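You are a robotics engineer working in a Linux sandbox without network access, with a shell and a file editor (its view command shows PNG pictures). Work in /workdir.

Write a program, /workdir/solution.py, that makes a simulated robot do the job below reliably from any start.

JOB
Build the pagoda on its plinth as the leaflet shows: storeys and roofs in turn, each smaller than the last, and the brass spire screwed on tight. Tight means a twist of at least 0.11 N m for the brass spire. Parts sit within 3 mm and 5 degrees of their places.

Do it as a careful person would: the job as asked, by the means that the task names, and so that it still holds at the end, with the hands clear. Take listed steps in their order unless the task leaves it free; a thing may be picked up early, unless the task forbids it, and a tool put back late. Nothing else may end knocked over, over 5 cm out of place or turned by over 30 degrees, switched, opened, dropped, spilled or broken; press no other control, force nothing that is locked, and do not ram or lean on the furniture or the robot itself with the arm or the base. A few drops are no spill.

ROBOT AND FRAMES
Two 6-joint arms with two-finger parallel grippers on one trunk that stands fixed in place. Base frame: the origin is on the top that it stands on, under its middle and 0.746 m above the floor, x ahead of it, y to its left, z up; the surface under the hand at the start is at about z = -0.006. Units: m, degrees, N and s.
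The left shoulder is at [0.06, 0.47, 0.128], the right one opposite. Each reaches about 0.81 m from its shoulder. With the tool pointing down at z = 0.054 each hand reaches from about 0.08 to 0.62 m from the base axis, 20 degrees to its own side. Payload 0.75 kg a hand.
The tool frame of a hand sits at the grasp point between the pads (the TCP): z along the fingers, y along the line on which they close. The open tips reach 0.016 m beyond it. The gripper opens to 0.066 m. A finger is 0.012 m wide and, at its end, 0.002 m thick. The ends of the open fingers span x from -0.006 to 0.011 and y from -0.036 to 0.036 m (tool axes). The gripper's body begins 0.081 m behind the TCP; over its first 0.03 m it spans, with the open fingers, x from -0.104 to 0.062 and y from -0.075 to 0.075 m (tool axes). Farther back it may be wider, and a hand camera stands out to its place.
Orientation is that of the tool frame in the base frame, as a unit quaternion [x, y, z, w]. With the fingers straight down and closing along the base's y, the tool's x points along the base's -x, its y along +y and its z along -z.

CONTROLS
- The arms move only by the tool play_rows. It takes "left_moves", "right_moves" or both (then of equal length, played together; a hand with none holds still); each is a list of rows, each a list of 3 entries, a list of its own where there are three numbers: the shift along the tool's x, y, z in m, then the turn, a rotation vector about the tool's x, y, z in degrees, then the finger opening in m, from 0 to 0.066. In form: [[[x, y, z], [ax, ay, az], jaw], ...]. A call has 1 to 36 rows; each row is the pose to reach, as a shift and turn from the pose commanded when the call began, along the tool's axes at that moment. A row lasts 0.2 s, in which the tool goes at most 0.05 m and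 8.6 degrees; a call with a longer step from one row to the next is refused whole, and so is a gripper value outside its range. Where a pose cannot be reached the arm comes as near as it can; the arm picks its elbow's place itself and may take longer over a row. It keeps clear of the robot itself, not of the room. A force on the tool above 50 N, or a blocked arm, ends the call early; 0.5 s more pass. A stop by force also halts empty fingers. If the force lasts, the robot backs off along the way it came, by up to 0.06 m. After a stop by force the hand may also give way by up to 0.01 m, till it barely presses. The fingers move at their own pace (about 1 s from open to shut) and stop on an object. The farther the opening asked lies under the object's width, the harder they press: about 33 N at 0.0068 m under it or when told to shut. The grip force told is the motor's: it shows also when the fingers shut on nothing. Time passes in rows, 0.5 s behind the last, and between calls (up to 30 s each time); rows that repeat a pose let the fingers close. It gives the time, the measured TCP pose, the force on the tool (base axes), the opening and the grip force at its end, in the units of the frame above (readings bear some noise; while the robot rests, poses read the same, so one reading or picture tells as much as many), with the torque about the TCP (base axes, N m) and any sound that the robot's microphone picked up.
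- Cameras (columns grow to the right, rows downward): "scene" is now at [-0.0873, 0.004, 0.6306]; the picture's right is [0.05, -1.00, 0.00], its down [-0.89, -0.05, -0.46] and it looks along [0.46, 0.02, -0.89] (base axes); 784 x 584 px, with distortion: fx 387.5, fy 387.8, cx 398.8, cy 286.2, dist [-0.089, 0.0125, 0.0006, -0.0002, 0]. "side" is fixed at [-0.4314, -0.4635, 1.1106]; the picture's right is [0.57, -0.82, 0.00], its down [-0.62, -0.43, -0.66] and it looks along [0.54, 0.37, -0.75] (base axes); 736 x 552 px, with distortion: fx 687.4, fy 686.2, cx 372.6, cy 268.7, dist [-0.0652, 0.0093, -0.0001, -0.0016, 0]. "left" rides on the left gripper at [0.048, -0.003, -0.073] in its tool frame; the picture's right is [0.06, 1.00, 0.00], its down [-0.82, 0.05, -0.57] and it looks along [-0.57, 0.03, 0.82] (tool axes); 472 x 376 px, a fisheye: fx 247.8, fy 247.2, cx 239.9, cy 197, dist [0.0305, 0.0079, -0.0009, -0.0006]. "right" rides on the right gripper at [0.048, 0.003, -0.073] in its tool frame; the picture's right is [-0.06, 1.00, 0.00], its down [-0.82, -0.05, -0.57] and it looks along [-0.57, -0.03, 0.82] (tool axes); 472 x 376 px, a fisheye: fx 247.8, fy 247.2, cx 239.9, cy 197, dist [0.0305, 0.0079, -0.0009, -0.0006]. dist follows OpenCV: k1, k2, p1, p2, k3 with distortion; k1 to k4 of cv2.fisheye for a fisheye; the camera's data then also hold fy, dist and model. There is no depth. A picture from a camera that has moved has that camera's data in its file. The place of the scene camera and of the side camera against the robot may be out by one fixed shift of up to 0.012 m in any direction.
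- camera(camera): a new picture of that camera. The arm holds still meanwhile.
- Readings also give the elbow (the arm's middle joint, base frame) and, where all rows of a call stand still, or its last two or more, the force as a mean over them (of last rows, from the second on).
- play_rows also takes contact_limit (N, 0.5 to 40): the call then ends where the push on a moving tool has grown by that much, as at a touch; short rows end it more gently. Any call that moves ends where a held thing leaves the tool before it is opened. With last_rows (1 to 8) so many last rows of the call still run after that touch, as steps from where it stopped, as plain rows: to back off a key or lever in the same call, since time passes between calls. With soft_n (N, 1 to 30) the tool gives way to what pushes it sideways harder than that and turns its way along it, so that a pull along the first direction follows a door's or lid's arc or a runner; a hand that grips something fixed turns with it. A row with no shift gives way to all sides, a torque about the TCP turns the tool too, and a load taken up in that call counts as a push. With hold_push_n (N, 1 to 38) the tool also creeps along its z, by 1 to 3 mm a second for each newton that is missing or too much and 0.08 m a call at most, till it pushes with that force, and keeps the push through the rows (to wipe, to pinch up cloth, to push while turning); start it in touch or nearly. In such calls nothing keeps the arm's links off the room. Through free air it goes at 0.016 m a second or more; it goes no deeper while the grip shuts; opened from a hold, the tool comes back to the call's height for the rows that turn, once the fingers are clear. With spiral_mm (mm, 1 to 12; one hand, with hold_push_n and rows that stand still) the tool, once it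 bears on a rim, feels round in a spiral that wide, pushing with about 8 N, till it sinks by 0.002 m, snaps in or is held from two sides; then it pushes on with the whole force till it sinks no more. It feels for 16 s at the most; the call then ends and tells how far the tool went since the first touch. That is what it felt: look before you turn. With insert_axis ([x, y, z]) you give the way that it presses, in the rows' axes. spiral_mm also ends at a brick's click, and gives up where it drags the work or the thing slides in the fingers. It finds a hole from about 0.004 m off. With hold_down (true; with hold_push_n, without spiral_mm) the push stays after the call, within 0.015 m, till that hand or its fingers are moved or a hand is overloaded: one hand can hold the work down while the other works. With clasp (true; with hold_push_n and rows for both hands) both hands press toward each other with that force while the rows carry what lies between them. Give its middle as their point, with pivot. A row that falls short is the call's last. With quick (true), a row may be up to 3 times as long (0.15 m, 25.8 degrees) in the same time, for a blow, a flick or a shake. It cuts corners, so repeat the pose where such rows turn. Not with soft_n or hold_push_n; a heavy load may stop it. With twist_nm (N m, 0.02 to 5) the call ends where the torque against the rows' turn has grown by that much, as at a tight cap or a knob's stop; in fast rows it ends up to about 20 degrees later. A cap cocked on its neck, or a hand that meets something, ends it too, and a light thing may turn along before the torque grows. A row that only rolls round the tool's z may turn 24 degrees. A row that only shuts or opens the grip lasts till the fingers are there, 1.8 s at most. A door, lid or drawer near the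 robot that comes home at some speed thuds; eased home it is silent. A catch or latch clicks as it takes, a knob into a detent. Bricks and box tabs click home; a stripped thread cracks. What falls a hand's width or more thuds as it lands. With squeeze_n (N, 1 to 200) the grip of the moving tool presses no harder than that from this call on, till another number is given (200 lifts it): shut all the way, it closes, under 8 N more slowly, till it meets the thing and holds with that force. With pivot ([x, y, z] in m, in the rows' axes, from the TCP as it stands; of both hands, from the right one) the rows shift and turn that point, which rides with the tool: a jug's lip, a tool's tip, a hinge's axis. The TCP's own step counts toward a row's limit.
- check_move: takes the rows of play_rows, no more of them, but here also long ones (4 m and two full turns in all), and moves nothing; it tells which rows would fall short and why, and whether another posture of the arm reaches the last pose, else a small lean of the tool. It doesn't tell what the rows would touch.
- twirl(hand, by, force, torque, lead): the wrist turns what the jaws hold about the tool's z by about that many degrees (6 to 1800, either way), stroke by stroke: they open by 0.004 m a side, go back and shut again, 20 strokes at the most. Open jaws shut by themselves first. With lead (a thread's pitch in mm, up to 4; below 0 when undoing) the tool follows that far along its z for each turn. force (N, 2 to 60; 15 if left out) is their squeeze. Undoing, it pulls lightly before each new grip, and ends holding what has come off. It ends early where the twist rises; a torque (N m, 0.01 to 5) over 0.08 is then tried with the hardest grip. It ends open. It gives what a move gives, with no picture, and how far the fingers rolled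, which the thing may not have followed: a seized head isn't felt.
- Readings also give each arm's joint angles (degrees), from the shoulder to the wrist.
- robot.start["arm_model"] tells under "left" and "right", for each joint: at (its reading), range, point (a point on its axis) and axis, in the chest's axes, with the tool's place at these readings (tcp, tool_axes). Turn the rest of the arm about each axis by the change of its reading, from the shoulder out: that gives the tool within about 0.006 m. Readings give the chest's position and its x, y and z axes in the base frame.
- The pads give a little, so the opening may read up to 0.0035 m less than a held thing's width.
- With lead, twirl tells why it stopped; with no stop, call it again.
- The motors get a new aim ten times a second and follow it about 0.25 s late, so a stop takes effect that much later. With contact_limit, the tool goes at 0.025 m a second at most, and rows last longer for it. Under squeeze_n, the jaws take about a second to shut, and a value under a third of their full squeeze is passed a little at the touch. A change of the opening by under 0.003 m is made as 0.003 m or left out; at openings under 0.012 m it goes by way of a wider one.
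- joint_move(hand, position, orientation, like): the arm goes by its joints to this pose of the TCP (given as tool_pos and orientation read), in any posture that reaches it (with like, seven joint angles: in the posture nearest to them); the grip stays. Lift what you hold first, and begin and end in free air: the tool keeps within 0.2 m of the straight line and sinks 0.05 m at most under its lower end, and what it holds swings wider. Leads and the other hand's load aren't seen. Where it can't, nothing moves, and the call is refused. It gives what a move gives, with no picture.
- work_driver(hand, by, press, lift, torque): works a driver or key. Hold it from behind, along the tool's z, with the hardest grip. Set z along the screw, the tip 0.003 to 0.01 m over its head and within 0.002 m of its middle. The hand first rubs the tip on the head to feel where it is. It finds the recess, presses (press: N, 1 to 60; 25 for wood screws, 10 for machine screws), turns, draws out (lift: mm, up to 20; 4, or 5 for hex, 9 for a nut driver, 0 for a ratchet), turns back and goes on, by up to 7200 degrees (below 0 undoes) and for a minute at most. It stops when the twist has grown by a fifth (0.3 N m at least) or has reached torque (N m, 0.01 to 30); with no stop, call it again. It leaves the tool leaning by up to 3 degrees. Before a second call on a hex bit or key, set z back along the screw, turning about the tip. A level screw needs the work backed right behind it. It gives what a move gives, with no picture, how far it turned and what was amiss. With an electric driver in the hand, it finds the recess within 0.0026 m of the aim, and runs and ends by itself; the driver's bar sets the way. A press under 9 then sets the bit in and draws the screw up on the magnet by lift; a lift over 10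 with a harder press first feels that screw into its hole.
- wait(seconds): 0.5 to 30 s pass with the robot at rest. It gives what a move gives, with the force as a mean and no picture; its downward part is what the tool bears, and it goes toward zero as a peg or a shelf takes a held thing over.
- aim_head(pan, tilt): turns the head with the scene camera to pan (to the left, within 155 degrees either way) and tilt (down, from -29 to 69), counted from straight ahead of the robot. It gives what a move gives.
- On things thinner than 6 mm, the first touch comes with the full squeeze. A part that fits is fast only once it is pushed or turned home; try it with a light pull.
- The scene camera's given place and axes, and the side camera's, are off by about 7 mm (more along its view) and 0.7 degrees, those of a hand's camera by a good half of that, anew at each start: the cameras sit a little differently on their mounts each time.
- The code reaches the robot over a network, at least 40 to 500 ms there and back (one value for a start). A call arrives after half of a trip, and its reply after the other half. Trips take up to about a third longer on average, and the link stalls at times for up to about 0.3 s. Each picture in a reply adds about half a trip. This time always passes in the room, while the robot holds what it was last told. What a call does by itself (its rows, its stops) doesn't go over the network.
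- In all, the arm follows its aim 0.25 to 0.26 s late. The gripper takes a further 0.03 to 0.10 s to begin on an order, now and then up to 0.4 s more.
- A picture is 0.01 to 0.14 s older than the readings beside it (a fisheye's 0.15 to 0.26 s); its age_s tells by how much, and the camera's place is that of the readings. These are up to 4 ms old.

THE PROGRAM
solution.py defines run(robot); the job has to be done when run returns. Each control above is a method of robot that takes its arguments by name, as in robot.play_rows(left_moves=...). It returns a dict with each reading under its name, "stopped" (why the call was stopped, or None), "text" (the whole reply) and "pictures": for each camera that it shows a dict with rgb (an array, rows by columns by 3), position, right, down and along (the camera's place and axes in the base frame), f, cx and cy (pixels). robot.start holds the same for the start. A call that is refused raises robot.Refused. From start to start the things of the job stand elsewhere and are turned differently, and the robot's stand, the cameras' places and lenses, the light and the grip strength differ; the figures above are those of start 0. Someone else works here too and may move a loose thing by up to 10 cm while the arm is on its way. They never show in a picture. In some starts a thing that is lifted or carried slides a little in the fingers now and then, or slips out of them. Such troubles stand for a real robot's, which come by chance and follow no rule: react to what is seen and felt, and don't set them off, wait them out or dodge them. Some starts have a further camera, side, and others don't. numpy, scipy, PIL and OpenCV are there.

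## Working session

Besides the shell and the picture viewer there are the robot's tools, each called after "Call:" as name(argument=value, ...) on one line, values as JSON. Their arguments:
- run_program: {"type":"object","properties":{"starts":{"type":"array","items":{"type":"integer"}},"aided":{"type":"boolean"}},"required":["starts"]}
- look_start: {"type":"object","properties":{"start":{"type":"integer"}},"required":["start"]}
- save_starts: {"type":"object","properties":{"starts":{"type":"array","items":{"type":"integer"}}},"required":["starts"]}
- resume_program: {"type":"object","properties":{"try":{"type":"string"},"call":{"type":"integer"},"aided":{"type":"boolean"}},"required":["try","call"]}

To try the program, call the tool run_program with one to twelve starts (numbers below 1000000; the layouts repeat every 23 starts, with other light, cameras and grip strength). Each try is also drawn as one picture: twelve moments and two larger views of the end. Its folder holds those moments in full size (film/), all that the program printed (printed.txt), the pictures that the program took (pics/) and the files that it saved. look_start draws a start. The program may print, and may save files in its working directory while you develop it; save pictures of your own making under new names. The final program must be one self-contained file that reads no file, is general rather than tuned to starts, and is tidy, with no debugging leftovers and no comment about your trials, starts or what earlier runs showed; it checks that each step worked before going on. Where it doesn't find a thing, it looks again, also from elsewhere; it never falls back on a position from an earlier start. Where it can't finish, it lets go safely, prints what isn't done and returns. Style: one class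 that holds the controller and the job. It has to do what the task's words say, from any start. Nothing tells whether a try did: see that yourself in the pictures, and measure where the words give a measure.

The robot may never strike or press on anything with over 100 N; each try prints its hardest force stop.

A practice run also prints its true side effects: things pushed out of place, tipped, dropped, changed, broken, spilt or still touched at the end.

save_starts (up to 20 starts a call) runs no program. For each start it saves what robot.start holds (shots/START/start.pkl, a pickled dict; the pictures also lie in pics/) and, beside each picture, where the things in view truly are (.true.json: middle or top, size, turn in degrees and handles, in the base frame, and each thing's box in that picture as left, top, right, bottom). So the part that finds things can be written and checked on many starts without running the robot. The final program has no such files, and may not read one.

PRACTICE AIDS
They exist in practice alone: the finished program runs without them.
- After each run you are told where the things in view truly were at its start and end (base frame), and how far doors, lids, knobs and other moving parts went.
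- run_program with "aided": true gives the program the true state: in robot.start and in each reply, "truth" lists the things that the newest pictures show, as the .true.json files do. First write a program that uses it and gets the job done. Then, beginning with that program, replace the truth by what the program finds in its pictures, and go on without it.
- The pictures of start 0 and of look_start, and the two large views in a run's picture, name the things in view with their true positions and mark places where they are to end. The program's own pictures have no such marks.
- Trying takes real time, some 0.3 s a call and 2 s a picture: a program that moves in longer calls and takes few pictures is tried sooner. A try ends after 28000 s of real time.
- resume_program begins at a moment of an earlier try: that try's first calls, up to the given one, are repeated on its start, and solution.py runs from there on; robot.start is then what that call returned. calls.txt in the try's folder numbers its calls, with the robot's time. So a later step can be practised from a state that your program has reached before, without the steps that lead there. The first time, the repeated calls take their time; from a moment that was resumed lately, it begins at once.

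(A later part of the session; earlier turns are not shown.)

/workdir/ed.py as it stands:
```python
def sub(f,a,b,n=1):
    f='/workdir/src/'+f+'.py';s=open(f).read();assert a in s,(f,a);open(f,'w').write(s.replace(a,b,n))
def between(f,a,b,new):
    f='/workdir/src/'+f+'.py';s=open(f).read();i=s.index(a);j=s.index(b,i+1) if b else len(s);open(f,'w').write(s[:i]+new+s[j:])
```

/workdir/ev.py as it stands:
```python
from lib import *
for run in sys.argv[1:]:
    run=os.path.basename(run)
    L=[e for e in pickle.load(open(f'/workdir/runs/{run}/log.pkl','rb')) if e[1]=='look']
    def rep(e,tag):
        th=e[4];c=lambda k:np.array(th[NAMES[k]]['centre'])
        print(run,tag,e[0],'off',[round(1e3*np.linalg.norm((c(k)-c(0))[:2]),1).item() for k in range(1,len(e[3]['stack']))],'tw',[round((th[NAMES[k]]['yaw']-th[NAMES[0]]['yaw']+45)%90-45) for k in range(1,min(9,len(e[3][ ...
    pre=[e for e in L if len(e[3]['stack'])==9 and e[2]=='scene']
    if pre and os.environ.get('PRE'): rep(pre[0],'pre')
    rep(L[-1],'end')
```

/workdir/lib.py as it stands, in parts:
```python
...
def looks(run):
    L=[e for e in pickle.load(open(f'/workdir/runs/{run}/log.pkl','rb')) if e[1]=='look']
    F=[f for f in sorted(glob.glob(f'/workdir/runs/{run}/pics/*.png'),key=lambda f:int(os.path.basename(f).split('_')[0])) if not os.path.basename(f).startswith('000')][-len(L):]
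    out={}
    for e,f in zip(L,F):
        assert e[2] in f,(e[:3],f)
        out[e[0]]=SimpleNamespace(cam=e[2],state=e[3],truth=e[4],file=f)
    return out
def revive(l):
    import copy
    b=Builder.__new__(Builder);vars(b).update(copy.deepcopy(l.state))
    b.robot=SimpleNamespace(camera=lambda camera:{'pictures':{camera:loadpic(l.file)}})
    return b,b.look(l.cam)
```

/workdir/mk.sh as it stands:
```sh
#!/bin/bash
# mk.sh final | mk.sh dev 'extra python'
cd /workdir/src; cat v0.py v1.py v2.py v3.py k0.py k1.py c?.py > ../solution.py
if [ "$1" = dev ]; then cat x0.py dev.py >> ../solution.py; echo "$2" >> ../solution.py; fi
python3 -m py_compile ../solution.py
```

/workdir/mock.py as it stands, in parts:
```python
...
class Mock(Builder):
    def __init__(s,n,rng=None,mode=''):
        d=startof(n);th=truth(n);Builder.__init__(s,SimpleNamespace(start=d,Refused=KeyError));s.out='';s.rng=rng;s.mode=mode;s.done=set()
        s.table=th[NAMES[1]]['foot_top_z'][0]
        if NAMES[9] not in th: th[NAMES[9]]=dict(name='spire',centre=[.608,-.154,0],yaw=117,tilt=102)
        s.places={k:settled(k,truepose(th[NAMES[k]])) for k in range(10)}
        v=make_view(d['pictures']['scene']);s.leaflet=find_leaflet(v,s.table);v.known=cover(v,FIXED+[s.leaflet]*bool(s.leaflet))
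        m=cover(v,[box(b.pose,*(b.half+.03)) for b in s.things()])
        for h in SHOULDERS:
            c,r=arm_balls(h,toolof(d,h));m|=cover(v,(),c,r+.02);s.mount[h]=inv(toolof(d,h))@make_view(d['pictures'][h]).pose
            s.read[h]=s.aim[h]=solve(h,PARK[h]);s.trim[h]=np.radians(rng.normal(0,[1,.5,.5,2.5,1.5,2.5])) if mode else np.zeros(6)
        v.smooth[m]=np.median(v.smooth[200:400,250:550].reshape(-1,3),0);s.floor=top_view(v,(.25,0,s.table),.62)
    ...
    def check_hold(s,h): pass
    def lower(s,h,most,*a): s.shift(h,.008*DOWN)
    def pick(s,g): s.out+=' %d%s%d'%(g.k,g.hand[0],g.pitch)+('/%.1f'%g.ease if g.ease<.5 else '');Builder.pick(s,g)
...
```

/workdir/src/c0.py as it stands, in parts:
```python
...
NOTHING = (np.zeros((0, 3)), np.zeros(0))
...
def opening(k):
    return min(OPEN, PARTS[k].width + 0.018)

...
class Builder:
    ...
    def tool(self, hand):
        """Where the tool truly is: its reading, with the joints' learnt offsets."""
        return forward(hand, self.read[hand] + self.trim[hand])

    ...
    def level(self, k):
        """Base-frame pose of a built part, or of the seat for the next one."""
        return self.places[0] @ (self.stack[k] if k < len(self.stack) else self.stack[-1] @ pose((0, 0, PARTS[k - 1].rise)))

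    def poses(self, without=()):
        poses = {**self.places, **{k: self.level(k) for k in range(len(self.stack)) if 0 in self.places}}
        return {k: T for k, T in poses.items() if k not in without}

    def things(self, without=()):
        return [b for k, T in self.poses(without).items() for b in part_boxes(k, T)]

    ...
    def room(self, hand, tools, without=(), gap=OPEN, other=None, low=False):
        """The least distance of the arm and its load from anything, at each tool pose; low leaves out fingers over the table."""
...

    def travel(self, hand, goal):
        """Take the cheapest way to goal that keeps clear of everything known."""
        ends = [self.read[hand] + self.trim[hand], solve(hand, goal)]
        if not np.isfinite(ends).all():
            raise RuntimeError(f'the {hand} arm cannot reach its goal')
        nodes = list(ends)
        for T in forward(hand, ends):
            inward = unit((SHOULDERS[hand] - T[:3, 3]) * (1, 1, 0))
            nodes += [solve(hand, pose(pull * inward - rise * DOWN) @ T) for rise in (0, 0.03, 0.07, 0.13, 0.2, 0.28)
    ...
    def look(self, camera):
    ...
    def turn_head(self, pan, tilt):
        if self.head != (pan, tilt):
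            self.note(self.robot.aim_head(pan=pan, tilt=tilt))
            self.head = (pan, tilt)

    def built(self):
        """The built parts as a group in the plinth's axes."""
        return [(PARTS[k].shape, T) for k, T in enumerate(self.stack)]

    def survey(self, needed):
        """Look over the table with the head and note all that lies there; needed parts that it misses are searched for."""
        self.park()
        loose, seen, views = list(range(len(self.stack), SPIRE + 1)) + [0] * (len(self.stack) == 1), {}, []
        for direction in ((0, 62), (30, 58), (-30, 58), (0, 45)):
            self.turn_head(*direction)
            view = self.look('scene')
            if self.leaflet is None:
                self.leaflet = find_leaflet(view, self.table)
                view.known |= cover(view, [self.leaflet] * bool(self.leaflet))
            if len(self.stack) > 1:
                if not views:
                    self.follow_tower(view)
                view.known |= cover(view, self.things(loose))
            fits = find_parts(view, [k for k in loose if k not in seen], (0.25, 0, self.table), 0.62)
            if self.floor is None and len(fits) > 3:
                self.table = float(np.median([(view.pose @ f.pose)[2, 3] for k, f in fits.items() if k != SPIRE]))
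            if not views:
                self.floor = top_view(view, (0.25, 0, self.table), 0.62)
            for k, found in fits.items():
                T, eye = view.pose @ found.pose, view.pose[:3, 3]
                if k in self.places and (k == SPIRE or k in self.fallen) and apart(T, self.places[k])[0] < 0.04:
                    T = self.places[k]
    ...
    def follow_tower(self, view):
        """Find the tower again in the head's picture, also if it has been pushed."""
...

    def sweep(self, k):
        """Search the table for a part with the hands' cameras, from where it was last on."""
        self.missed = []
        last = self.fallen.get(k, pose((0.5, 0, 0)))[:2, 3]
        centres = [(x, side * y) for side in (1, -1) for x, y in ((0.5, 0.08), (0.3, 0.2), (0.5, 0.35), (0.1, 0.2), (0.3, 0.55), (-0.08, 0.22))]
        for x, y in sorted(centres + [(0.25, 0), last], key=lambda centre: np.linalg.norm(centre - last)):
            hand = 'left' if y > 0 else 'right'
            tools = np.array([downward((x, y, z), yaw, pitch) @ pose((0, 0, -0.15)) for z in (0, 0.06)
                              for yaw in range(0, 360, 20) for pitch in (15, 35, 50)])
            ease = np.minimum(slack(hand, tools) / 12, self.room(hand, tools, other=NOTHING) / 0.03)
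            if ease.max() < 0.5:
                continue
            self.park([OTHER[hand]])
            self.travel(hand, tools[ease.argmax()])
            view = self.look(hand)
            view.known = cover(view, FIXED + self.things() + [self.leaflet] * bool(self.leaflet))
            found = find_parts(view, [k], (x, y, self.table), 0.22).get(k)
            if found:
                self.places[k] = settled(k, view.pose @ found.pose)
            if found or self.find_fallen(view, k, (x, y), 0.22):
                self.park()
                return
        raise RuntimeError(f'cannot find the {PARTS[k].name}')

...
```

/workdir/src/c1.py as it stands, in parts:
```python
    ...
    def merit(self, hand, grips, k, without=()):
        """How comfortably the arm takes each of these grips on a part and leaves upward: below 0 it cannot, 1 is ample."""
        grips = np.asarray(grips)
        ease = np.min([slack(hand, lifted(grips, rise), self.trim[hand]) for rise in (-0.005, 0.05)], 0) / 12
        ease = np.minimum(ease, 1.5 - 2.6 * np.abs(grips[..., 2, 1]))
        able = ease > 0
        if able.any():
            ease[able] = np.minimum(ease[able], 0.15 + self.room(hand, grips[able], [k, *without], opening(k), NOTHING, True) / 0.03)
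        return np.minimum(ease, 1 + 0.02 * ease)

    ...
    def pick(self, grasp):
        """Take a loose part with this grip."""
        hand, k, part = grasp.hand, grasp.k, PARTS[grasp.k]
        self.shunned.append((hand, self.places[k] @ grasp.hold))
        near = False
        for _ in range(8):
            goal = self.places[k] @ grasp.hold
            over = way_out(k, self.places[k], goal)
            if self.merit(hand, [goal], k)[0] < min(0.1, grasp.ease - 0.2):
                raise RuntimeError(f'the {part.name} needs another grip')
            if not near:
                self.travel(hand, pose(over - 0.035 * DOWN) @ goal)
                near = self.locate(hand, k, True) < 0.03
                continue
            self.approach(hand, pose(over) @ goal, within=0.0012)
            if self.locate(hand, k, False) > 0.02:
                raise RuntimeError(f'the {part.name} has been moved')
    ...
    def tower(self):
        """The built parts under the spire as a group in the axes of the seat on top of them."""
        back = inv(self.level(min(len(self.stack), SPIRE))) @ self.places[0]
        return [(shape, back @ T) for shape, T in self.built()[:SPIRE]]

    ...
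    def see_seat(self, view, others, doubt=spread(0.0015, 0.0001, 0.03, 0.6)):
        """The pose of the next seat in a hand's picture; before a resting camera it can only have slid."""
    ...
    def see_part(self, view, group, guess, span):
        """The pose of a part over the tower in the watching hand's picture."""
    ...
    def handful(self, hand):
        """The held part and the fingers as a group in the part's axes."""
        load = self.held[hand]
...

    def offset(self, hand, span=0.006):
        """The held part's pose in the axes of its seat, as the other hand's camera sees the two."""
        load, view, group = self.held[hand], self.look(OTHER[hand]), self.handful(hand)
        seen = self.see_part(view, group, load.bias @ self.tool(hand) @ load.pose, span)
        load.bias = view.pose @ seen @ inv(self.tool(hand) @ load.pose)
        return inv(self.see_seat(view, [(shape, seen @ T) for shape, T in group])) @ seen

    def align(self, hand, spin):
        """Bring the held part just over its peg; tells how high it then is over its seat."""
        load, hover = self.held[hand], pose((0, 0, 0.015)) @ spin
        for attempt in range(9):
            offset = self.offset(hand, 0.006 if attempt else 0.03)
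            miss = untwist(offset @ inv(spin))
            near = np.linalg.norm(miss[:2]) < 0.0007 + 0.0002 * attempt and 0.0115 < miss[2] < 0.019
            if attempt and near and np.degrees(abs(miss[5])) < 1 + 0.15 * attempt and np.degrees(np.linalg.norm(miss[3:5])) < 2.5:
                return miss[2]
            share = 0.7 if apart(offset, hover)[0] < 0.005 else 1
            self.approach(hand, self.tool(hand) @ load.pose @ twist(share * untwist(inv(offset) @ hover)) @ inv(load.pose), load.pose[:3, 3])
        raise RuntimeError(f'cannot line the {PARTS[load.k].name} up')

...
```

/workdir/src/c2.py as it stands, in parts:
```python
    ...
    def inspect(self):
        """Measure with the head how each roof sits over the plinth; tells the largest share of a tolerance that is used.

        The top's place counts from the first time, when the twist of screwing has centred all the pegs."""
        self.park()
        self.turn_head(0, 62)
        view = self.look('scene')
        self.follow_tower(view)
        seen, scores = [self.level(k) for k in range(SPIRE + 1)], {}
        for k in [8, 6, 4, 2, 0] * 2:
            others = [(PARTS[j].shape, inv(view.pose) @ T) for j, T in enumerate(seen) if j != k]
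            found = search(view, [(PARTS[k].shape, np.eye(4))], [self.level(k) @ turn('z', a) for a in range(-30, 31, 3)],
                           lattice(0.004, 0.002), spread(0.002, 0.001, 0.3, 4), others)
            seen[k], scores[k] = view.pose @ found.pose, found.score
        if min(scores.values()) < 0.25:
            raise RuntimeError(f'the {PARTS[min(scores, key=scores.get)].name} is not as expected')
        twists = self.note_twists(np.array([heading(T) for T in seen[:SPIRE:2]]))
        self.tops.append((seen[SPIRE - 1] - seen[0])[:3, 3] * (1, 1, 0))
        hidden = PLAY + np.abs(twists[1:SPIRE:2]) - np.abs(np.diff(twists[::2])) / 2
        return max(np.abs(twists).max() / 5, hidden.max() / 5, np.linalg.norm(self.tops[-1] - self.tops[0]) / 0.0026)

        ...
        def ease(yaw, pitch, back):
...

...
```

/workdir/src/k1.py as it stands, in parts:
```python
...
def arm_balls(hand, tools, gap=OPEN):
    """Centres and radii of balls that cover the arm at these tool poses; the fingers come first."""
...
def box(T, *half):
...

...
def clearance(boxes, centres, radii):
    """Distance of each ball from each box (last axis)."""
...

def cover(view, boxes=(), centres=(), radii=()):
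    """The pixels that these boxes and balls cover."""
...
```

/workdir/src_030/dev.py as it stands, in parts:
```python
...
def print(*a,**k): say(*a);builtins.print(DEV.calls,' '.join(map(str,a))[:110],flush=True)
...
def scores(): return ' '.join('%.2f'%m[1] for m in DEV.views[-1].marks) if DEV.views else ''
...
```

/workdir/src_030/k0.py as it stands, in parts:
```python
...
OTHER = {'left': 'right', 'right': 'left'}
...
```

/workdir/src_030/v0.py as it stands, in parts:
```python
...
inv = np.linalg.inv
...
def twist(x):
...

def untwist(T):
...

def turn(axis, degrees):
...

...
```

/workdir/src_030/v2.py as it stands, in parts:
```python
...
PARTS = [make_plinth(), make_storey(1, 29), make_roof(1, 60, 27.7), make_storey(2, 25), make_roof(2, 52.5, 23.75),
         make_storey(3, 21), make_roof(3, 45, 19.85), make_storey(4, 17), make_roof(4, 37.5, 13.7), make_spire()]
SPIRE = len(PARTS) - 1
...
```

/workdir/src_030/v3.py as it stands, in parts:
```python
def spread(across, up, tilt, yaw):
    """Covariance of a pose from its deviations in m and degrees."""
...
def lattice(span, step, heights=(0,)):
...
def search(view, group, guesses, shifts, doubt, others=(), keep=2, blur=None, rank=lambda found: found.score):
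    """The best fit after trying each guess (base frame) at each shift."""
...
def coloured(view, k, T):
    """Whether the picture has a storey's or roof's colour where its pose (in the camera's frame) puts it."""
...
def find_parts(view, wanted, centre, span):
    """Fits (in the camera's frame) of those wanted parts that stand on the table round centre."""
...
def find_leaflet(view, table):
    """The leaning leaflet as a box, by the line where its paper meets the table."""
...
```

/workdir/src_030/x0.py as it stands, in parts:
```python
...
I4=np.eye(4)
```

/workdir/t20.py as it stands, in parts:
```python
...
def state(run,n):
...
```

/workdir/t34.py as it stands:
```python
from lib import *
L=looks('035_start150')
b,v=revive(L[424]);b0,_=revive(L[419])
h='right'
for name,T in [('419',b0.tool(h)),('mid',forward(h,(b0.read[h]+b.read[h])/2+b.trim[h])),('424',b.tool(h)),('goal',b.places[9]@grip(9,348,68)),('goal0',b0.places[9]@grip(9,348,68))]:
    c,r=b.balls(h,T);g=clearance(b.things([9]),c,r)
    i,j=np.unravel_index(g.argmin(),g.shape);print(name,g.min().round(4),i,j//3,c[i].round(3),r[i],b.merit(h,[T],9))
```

View /workdir/pics/m.png

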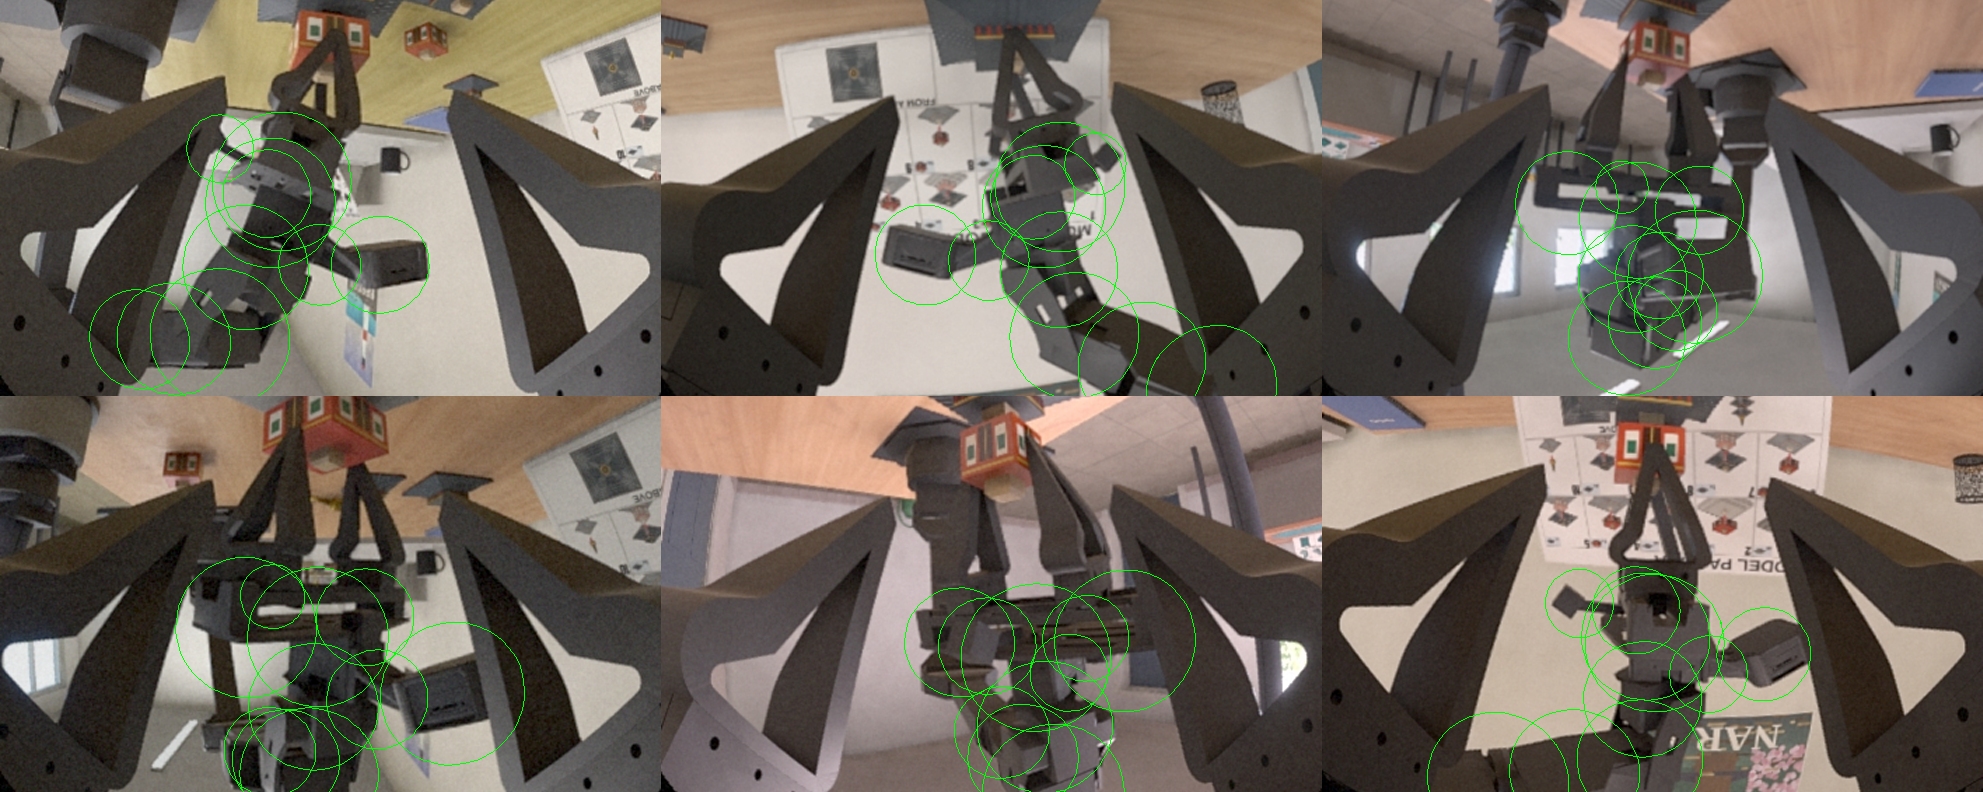

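```bash
cd /workdir && python3 - <<'E'
from ed import *
sub('c0',"""    def travel(self, hand, goal):""",'''    def berth(self, hand, tools, without=()):
        """The least distance of the arm behind its fingers from the tower, which a touch on an eave would topple."""
        hull = [box(self.level(k), PARTS[k].half, PARTS[k].half, 0.03) for k in range(2, len(self.stack), 2) if k not in without]
        centres, radii = arm_balls(hand, tools)
        return clearance(hull, centres[..., 8:, :], radii[8:]).min((-2, -1)) if hull else 1

    def travel(self, hand, goal):''')
sub('c1',"""            ease[able] = np.minimum(ease[able], 0.15 + self.room(hand, grips[able], [k, *without], opening(k), NOTHING, True) / 0.03)
""","""            room = self.room(hand, grips[able], [k, *without], opening(k), NOTHING, True)
            ease[able] = np.minimum(ease[able], np.minimum(0.15 + room / 0.03, self.berth(hand, grips[able], without) / 0.05))
""")
sub('c1',"min(0.1, grasp.ease - 0.2)","min(0.25, grasp.ease - 0.2)")
between('c1',"    def offset(self","        return inv(self.see_seat(view, [(shape, seen @ T)",'''    def offset(self, hand, span=0.006, trust=1):
        """The held part's pose in the axes of its seat, as the other hand's camera sees the two.

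        With a trust under 1, this picture is averaged with the earlier ones."""
        load, view, group = self.held[hand], self.look(OTHER[hand]), self.handful(hand)
        guess = inv(view.pose) @ load.bias @ self.tool(hand) @ load.pose
        seen = guess @ twist(trust * untwist(inv(guess) @ self.see_part(view, group, view.pose @ guess, span)))
        load.bias = view.pose @ seen @ inv(self.tool(hand) @ load.pose)
''')
sub('c1',"self.offset(hand, 0.006 if attempt else 0.03)","self.offset(hand, 0.006 if attempt else 0.03, 1 / max(attempt - 1, 1))")
E
python3 t34.py; cat src/v2.py | sed -n 34,95p; cat > t36.py <<'E'
from lib import *
S=[]
for d in sorted(glob.glob('runs/035_*'))[::2]:
    out=[]
    for n,l in looks(d[5:]).items():
        if l.cam!='scene' or l.state['head']!=(0,62) or len(l.state['stack'])<2 or len(l.state['stack'])>9 or n>480: continue
        b,v=revive(l);b.follow_tower(v);sc=[]
        for k in range(len(b.stack)-1,0,-1):
            *under,top=[(shape,inv(v.pose)@b.places[0]@T) for shape,T in b.built()[:k+1]]
            f=search(v,[(PARTS[k].shape,I4)],[b.level(k)@turn('z',a) for a in (-4,0,4)],lattice(.004,.002),spread(.002,.001,.3,2),under)
            sc.append('%d:%.2f/%d'%(k,f.score,coloured(v,k,f.pose)))
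            if f.score>.45: break
        out.append('|'.join(sc))
    print(d,*out,flush=True)
E
python3 t36.py
```

```text
419 0.0034 12 4 [ 0.24 -0.1   0.12] 0.034 [0.07]
mid 0.0009 12 4 [ 0.25 -0.09  0.1 ] 0.034 [-0.12]
424 -0.009 12 2 [ 0.27 -0.08  0.07] 0.034 [-0.22]
goal -0.0097 12 2 [ 0.28 -0.07  0.05] 0.034 [-0.19]
goal0 -0.0023 12 2 [ 0.24 -0.1   0.07] 0.034 [-0.05]
# The parts in building order. A grip on one is given by a yaw and a pitch in its axes, a face by its tilt from upright.
FROM_ABOVE = [-20, -10, 0, 10, 20, 30, 36]
PARTS = [make_plinth(), make_storey(1, 29), make_roof(1, 60, 27.7), make_storey(2, 25), make_roof(2, 52.5, 23.75),
         make_storey(3, 21), make_roof(3, 45, 19.85), make_storey(4, 17), make_roof(4, 37.5, 13.7), make_spire()]
SPIRE = len(PARTS) - 1
OPEN = 0.066
FINGER_EDGES = np.array([[(9.66, 0.03, 16.91), (-0.58, -0.06, 16.83)], [(-0.94, 0.12, 15.31), (-23.74, 6.43, -51.52)],
                         [(8.32, 1.73, 18.49), (17.69, 21.26, -27.41)], [(10.89, 6.17, -42.69), (18.80, 7.31, -51.12)],
                         [(4.35, 7.69, -54.72), (19.60, 8.00, -54.60)]]) / 1000
FINGER_HULL = np.array([(10.5, -0.3, 17.5), (-1.5, -0.5, 17.5), (-25, 6, -52), (-26, 30, -60), (40, 30, -60), (25, 22, -35),
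                        (19, 21, -27), (10, 3, 18)]) / 1000

def finger_mask(view, mount, gap):
    mask = np.zeros(view.rgb.shape[:2], np.uint8)
    for side in (-1, 1):
        corners = project(view, carry(inv(mount), (FINGER_HULL + (0, gap / 2, 0)) * (1, side, 1)))
        cv2.fillConvexPoly(mask, cv2.convexHull(np.round(corners).astype(np.int32)), 1)
    return cv2.dilate(mask, np.ones((3, 3))) > 0

def finger_solids(gap):
    """Both fingers as a shape that hides what lies behind it."""
    hulls = [ConvexHull((FINGER_HULL + (0, gap / 2, 0)) * (1, side, 1)).equations * (1, 1, 1, -1) for side in (-1, 1)]
    return SimpleNamespace(edges=np.zeros((0, 4, 3)), planes=np.array(hulls), stuffs=np.full((2, len(hulls[0])), FINGER), round=False, panels=[])

def find_mount(views, nominal):
    """Where a hand's camera truly sits on the tool, from the edges of the open fingers in its pictures."""
    points, runs, signs = [], [], []
    for side in (-1, 1):
        for (a, b), sign, count in zip(FINGER_EDGES, (1, 1, -1, 1, -1), (3, 14, 14, 6, 6)):
            share = np.linspace(0.06, 0.92, count) if count > 6 else np.linspace(0.2, 0.8, count)
            points += list((a + share[:, None] * (b - a) + (0, OPEN / 2, 0)) * (1, side, 1))
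            runs += [(b - a) * (1, side, 1) * 0.01] * count
            signs += [-sign * side] * count
    points, view = np.array(points), views[0]
    seen = lambda mount, X=points: project(view, carry(inv(mount), X))
    across = unit(seen(nominal, points + runs) - seen(nominal))[:, ::-1] * (1, -1) * np.array(signs)[:, None]
    greys = [np.log(v.smooth.mean(2) + 20) for v in views]

    def contrast(pixels, step):
        rise = [sample(g, pixels + step * across) - sample(g, pixels - step * across) for g in greys]
        return np.mean(np.clip(rise, -0.1, 0.5), 0) * inside(view, pixels)

    span = np.arange(-0.012, 0.0121, 0.0008)
    shifts = np.stack(np.meshgrid(span, span, span), -1).reshape(-1, 3)
    scores = contrast(project(view, carry(inv(nominal), points - shifts[:, None])), 2.5).sum(1)
    mount = pose(shifts[scores.argmax()]) @ nominal
    firmness = np.diag([0.004] * 3 + [np.radians(0.3)] * 3) ** 2
    for reach in (5, 3, 2.5, 2.5):
        pixels, s = seen(mount), np.arange(-reach, reach + 0.01, 0.25)[:, None]
        line = pixels + s[..., None] * across
        rise = sum(sample(v.smooth.mean(2), line + 0.5 * across) - sample(v.smooth.mean(2), line - 0.5 * across) for v in views)
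        peak = np.maximum(rise, 0) ** 2 * (np.abs(s - s[rise.argmax(0), 0]) < 2)
        offset = (peak * s).sum(0) / (peak.sum(0) + 1e-9)
        J = np.stack([((seen(mount @ twist(1e-6 * e)) - pixels) * across).sum(1) for e in np.eye(6)], 1) / 1e-6
        x, strayed = np.zeros(6), untwist(inv(nominal) @ mount)
        for _ in range(5):
            weight = (rise.max(0) > 5 * len(views)) * inside(view, pixels) / (0.16 + (offset - J @ x) ** 2)
            x = np.linalg.solve(J.T @ (J * weight[:, None]) + inv(firmness), J.T @ (weight * offset) - inv(firmness) @ strayed)
        mount = mount @ twist(x)
    return mount
runs/035_start139 1:0.72/1 1:0.72/1 2:0.59/1 2:0.60/1 3:0.77/1 3:0.73/1 4:0.70/1 5:0.67/1 6:0.70/1 7:0.63/1 8:0.66/1 8:0.66/1
runs/035_start148 1:0.77/1 2:0.70/1 3:0.73/1 4:0.70/1 5:0.77/1 6:0.71/1 7:0.73/1 8:0.62/1 8:0.62/1
runs/035_start150 1:0.73/1 2:0.65/1 3:0.73/1 3:0.72/1 4:0.70/1 5:0.72/1 6:0.68/1 6:0.69/1 6:0.70/1 7:0.71/1 8:0.61/1 8:0.02/1|7:0.06/0|6:0.07/1|5:0.08/0|4:0.69/1 8:0.02/1|7:0.05/0|6:0.07/1|5:0.07/0|4:0.68/1
runs/035_start152 1:0.75/1 2:0.67/1 3:0.78/1 4:0.70/1 5:0.78/1 6:0.75/1 7:0.71/1 8:0.67/1 8:0.65/1
runs/035_start155 1:0.79/1 2:0.69/1 3:0.79/1 4:0.73/1 5:0.72/1 6:0.71/1 7:0.72/1 8:0.63/1 8:0.63/1
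runs/035_start157 1:0.76/1 2:0.66/1 3:0.76/1 4:0.67/1 5:0.67/1 6:0.70/1 7:0.66/1 8:0.60/1 8:0.59/1
```

```bash
cd /workdir && sed -i 's/def lower(s,h,most,\*a)/def push(s,h): return 0\n    def lower(s,h,most,*a,**k)/' mock.py && (python3 mock.py 'range(23)' > m0.txt & python3 mock.py 'range(23,46)' move > m1.txt; wait); cut -c1-200 m0.txt m1.txt
```

```text
Traceback (most recent call last):
  File "/workdir/mock.py", line 44, in <module>
    try: b.advance()
         ~~~~~~~~~^^
  File "CLASS", line 988, in advance
  File "CLASS", line 277, in calibrate
  File "v2", line 69, in find_mount
  File "v2", line 68, in <lambda>
  File "v0", line 89, in project
AttributeError: 'types.SimpleNamespace' object has no attribute 'dist'
Traceback (most recent call last):
  File "/workdir/mock.py", line 44, in <module>
    try: b.advance()
         ~~~~~~~~~^^
  File "CLASS", line 988, in advance
  File "CLASS", line 277, in calibrate
  File "v2", line 69, in find_mount
  File "v2", line 68, in <lambda>
  File "v0", line 89, in project
AttributeError: 'types.SimpleNamespace' object has no attribute 'dist'
```

```bash
cd /workdir && python3 - <<'E'
from ed import *
between('c0',"        loose, seen, views = list(","            fits = find_parts(view, [k for k in loose","""        seen, views = {}, []
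        for direction in ((0, 62), (30, 58), (-30, 58), (0, 45)):
            self.turn_head(*direction)
            view = self.look('scene')
            if self.leaflet is None:
                self.leaflet = find_leaflet(view, self.table)
                view.known |= cover(view, [self.leaflet] * bool(self.leaflet))
            if len(self.stack) > 1 and not views:
                self.follow_tower(view)
                self.recount(view)
            loose = list(range(len(self.stack), SPIRE + 1)) + [0] * (len(self.stack) == 1)
            view.known |= cover(view, self.things(loose))
""")
sub('c0',"""    def sweep(self, k):""",'''    def see_level(self, view, k, poses):
        """Fit a built part, however it is twisted, in the head's picture, among the others at these poses."""
        others = [(PARTS[j].shape, inv(view.pose) @ T) for j, T in enumerate(poses) if j != k]
        return search(view, [(PARTS[k].shape, np.eye(4))], [self.level(k) @ turn('z', a) for a in range(-30, 31, 3)],
                      lattice(0.004, 0.002), spread(0.002, 0.001, 0.3, 4), others)

    def recount(self, view):
        """Count the top parts as loose again where they no longer stand on the tower."""
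        for k in range(min(len(self.stack), SPIRE) - 1, 0, -1):
            if self.see_level(view, k, [self.level(j) for j in range(len(self.stack))]).score > 0.3:
                return
            self.stack, self.tight, self.tops = self.stack[:k], False, []

    def sweep(self, k):''')
between('c2',"            others = [(PARTS[j].shape, inv(view.pose) @ T) for j, T in enumerate(seen)","            seen[k], scores[k]","            found = self.see_level(view, k, seen)\n")
sub('c2',"""        if min(scores.values()) < 0.25:
""","""        if min(scores.values()) < 0.25:
            self.recount(view)
""")
s=open('mock.py').read().replace("s.out='';","s.out='';s.head=(0,62);");open('mock.py','w').write(s)
s=open('t36.py').read()
i=s.index("            *under");j=s.index("            sc.append")
s=s[:i]+"            f=b.see_level(v,k,[b.level(j) for j in range(k+1+(k==8 and len(b.stack)>9))])\n"+s[j:]
s=s.replace("or len(l.state['stack'])>9 or n>480","or (n>480 and '150' in d)").replace("range(len(b.stack)-1,0,-1)","range(min(9,len(b.stack))-1,0,-1)").replace("'%d:%.2f/%d'%(k,f.score,coloured(v,k,f.pose))","'%d:%.2f'%(k,f.score)").replace("[::2]","[::4]")
open('t36.py','w').write(s)
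E
python3 t36.py; (python3 mock.py 'range(23)' > m0.txt & python3 mock.py 'range(23,46)' move > m1.txt; wait); cut -c1-200 m0.txt m1.txt
```

```text
runs/035_start139 1:0.72 1:0.71 2:0.59 2:0.59 3:0.74 3:0.74 4:0.69 5:0.68 6:0.69 7:0.64 8:0.65 8:0.65 8:0.60 8:0.62 8:0.62
runs/035_start150 1:0.72 2:0.65 3:0.72 3:0.72 4:0.70 5:0.73 6:0.68 6:0.69 6:0.70 7:0.71 8:0.61 8:0.02|7:0.04|6:0.08|5:0.07|4:0.70 8:0.02|7:0.04|6:0.09|5:0.06|4:0.68
runs/035_start155 1:0.79 2:0.69 3:0.79 4:0.74 5:0.73 6:0.71 7:0.72 8:0.63 8:0.63 8:0.51 8:0.58
0 OK  1r10 2l10 3l10 4l10 5r10 6l10 7l20 8r10 9r78 9r5 5s
1 OK  1r10 2l0 2r36 3r20 4r-20 5r10 6r20 7r-20 8r10 9r78/0.4 9r0 4s
2 OK  1r10 2l10 3l-10 4l20 5r10 6r20 7l30 8r-20 9r78 9r0 4s
3 OK  1l20 2l20 3l20/0.5 4r10 5r10 6r20 7l30 8r10 9r68/0.4 9r0 6s
4 OK  1r36 2l10 3l10 4l10 5r0 5l36 6l10 7l10 8l36 9l78/0.4 9l0 4s
5 OK  1r10 2l10 3l10 4r10 5r20 6l20 7l-20 8r30 9r78/0.4 9l5 4s
6 OK  1l36 2l10 3l20 4l10 5r0 5l36 6l20 7l10 8r0 8l36 9r78 9l0 4s
7 OK  1r36 2l10 3l10 4l10 5l36 6l20 7l10 8r0 8l36 9r-102 9r68 9l0 5s
8 OK  1l20 2l10 3l10 4l20 5r0 5l36 6l10 7l10 8r0 8l36 9r68 9l0 5s
9 OK  1l10 2l10 3l0 4r20 5r20 6l10 7r30 8r36/0.5 9r68 9l0 5s
10 OK  1r10 2l10 3l10 4r10 5r10 6l10 7r20 8r20 9r68 9r10 4s
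11 OK  1l20 2l10 3l10 4l0 5r36 6l10 7l-10 8r0 8l36 9r68 9l0 4s
12 OK  1r10 2l10 3l10 4r10 5r10 6l10 7l10 8r36 9r102 9r68 9r5 4s
13 OK  1r10 2l20 3l10 4r10 5r10 6l10 7l20 8r30 9r68 9l5 4s
14 OK  1r10 2l10 3l-20 4r20 5r10 6l10 7l20 8r20 9r68 9r20 4s
15 OK  1r10 2l10 3l0 4r10 5r20 6l30 7l20 8r30 9r68 9l25 5s
16 OK  1r10 2l10 3l20 4r10 5r10 6l20 7r36 8r10 9r102 9r68 9r0 4s
17 OK  1r10 2l20 3l20 4r10 5r0 6l36 7r10 8r20 9l68 9r15 4s
18 OK  1r0 2l10 3l10 4r10 5l20 6l20 7l30 8r30 9r68 9l10 4s
19 OK  1r10 2l10 3l10 4r20 5r20 6l20 7l-10/0.4 8r36 9r68 9l0 4s
20 OK  1r10 2l10 3l20 4r10 5r10 6l10 7l-10 8r20 9r68 9l10 4s
21 OK  1r10 2l30 3l36 4l36 5r-10 6l0 6r36 7r30 8r36 9r-102/0.4 9r73 9r25 4s
22 OK  1l30 2l30 3l30 4r10 5r10 6l0 6r36 7l0 7r36 8r20 9l68 9r30 4s
23 OK  1r10 2l10 3l10 4r10 5r10 6l10 7l20 8r10 9r102 9r68 9r5 5s
24 OK  1r20 2l0 2r36 3r30 4r0 5r10 6r10 7r-20 8r10 9l102 9l68 9r0 4s
25 OK  1r10 2l10 3l10 4l20 5r10 6l20 7l30 8r10 9r78/0.5 9r0 4s
26 OK  1r20 2l20 3l30 4r20 5r30 6l30 7l36 8r10 9r73/0.2 9r0 7s
27 OK  1r36 2l10 3l10 4l10 5r0 5l30 6l10 7l20 8r0 8l36 9r68 9l0 5s
28 OK  1r10 2l10 3l20 4r10 5r20 6l20 7l10 8r30 9r68 9l5 4s
29 OK  1l20 2l10 3l20 4l10 5l30 6l36 7l20 8l36 9r68 9l0 4s
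30 OK  1r36 2l10 3l20 4l0 5r0 5l36 6l20 7l10 8r0 8l36 9r68 9l0 4s
31 OK  1l0 2l10 3l10 4l30 5r0 5l36 6l10 7l10 8r0 8l36 9r78 9l0 4s
32 OK  1l10 2l10 3l10 4r20 5r20 6l10 7r30 8r36 9r68 9l0 5s
33 OK  1r10 2l10 3r0 4r20 5r10 6l10 7r10 8r20 9r68 9r10 4s
34 OK  1r20 2l10 3l20 4l10 5r36 6l10 7l0 8r0 8l36 9r68 9l0 5s
35 OK  1r10 2l10 3l10 4r10 5r10 6l10 7l10 8r20 9r68 9r5 4s
36 OK  1r10 2l10 3l10 4r10 5r10 6l10 7l10 8r30 9r68/0.4 9l5 4s
37 OK  1r10 2l10 3l10 4r10 5r10 6l10 7l20 8r20 9r68 9r20 4s
38 OK  1r10 2l10 3l10 4r10 5r10 6l20 7r20 8r30 9r68 9l25 5s
39 OK  1r10 2l10 3r0/0.2 4r20 5r10 6l20 7r30 8r10 9r68 9r0 4s
40 OK  1r20 2l20 3l20 4r10 5r10 6l36 7r30 8r20 9r68 9r15 4s
41 OK  1r-10 2l10 3l10 4r20 5r10 6l10 7l10 8r30 9r68 9l10 4s
42 OK  1r20 2l10 3l20/0.4 4r20 5r20 6l20 7r36 8r36 9r68 9l5 4s
43 OK  1r10 2l10 3l20 4r10 5r10 6l10 7l10 8r20 9r68 9l15 4s
44 OK  1r10 2l30 3l36 4l36 5l-10 5r-10 6l0 6r36 7l0 7r36 8r36 9r102 9r68 9r25 4s
45 OK  1l30 2l30 3l30 4r10 5r10 6l0 6r36 7l0 7r36 8r20 9l126 9l68 9r30 4s
```

```bash
cd /workdir && python3 ev.py runs/035_* | cut -c1-200; ./mk.sh dev 'VERBOSE=False'; rm -rf runs/00* runs/01[0-9]_*; df -h . | tail -1
```

```text
035_start139 end 652 off [1.0, 1.0, 1.0, 1.0, 0.0, 0.0, 0.0, 0.0, 0.0] tw [0, 1, 1, 0, 0, 0, 1, 1] z 270
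035_start145 end 570 off [0.0, 0.0, 1.0, 1.0, 1.0, 1.0, 1.4, 2.2, 2.2] tw [1, -1, -2, 0, 0, 0, -2, -2] z 270
035_start148 end 614 off [0.0, 1.4, 1.0, 1.0, 1.0, 1.0, 1.0, 0.0, 0.0] tw [-1, -1, -1, 0, 0, 0, 0, 0] z 270
035_start149 end 571 off [0.0, 0.0, 1.0, 1.0, 1.0, 1.0, 1.0, 1.0, 1.0] tw [-3, -2, -2, -1, 0, 0, 0, 0] z 271
035_start150 end 806 off [1.0, 1.0, 2.0, 2.2, 95.6, 148.1, 223.7, 186.5] tw [1, 1, 1, 1, -40, -43, 36, -19] z 44
035_start151 end 575 off [0.0, 0.0, 0.0, 1.0, 1.0, 1.4, 1.0, 1.0, 1.0] tw [3, 4, 1, 1, 1, 0, 0, 0] z 271
035_start152 end 639 off [1.0, 1.4, 1.4, 1.4, 1.0, 1.4, 1.4, 2.8, 2.8] tw [1, -1, 0, 0, 1, 1, 0, 0] z 270
035_start154 end 546 off [1.0, 1.0, 1.4, 2.2, 2.2, 2.0, 2.0, 2.0, 2.0] tw [0, 0, 0, 1, 0, 0, 1, 1] z 270
035_start155 end 628 off [0.0, 0.0, 0.0, 0.0, 1.0, 1.0, 1.0, 1.0, 1.0] tw [0, -2, -2, 0, -1, -2, -1, 0] z 270
035_start156 end 575 off [0.0, 0.0, 0.0, 0.0, 0.0, 0.0, 1.0, 1.0, 1.0] tw [-3, -1, -1, 0, 1, 0, -1, 1] z 271
035_start157 end 535 off [0.0, 0.0, 1.0, 1.0, 1.0, 1.0, 1.4, 1.0, 1.0] tw [1, -1, -1, 0, 1, 1, 10, 0] z 270
035_start159 end 744 off [0.0, 0.0, 0.0, 1.0, 1.0, 0.0, 0.0, 0.0, 0.0] tw [-3, -1, 0, 0, 1, 1, 1, -1] z 270
/dev/vda        252G   15G   67G  18% /
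```

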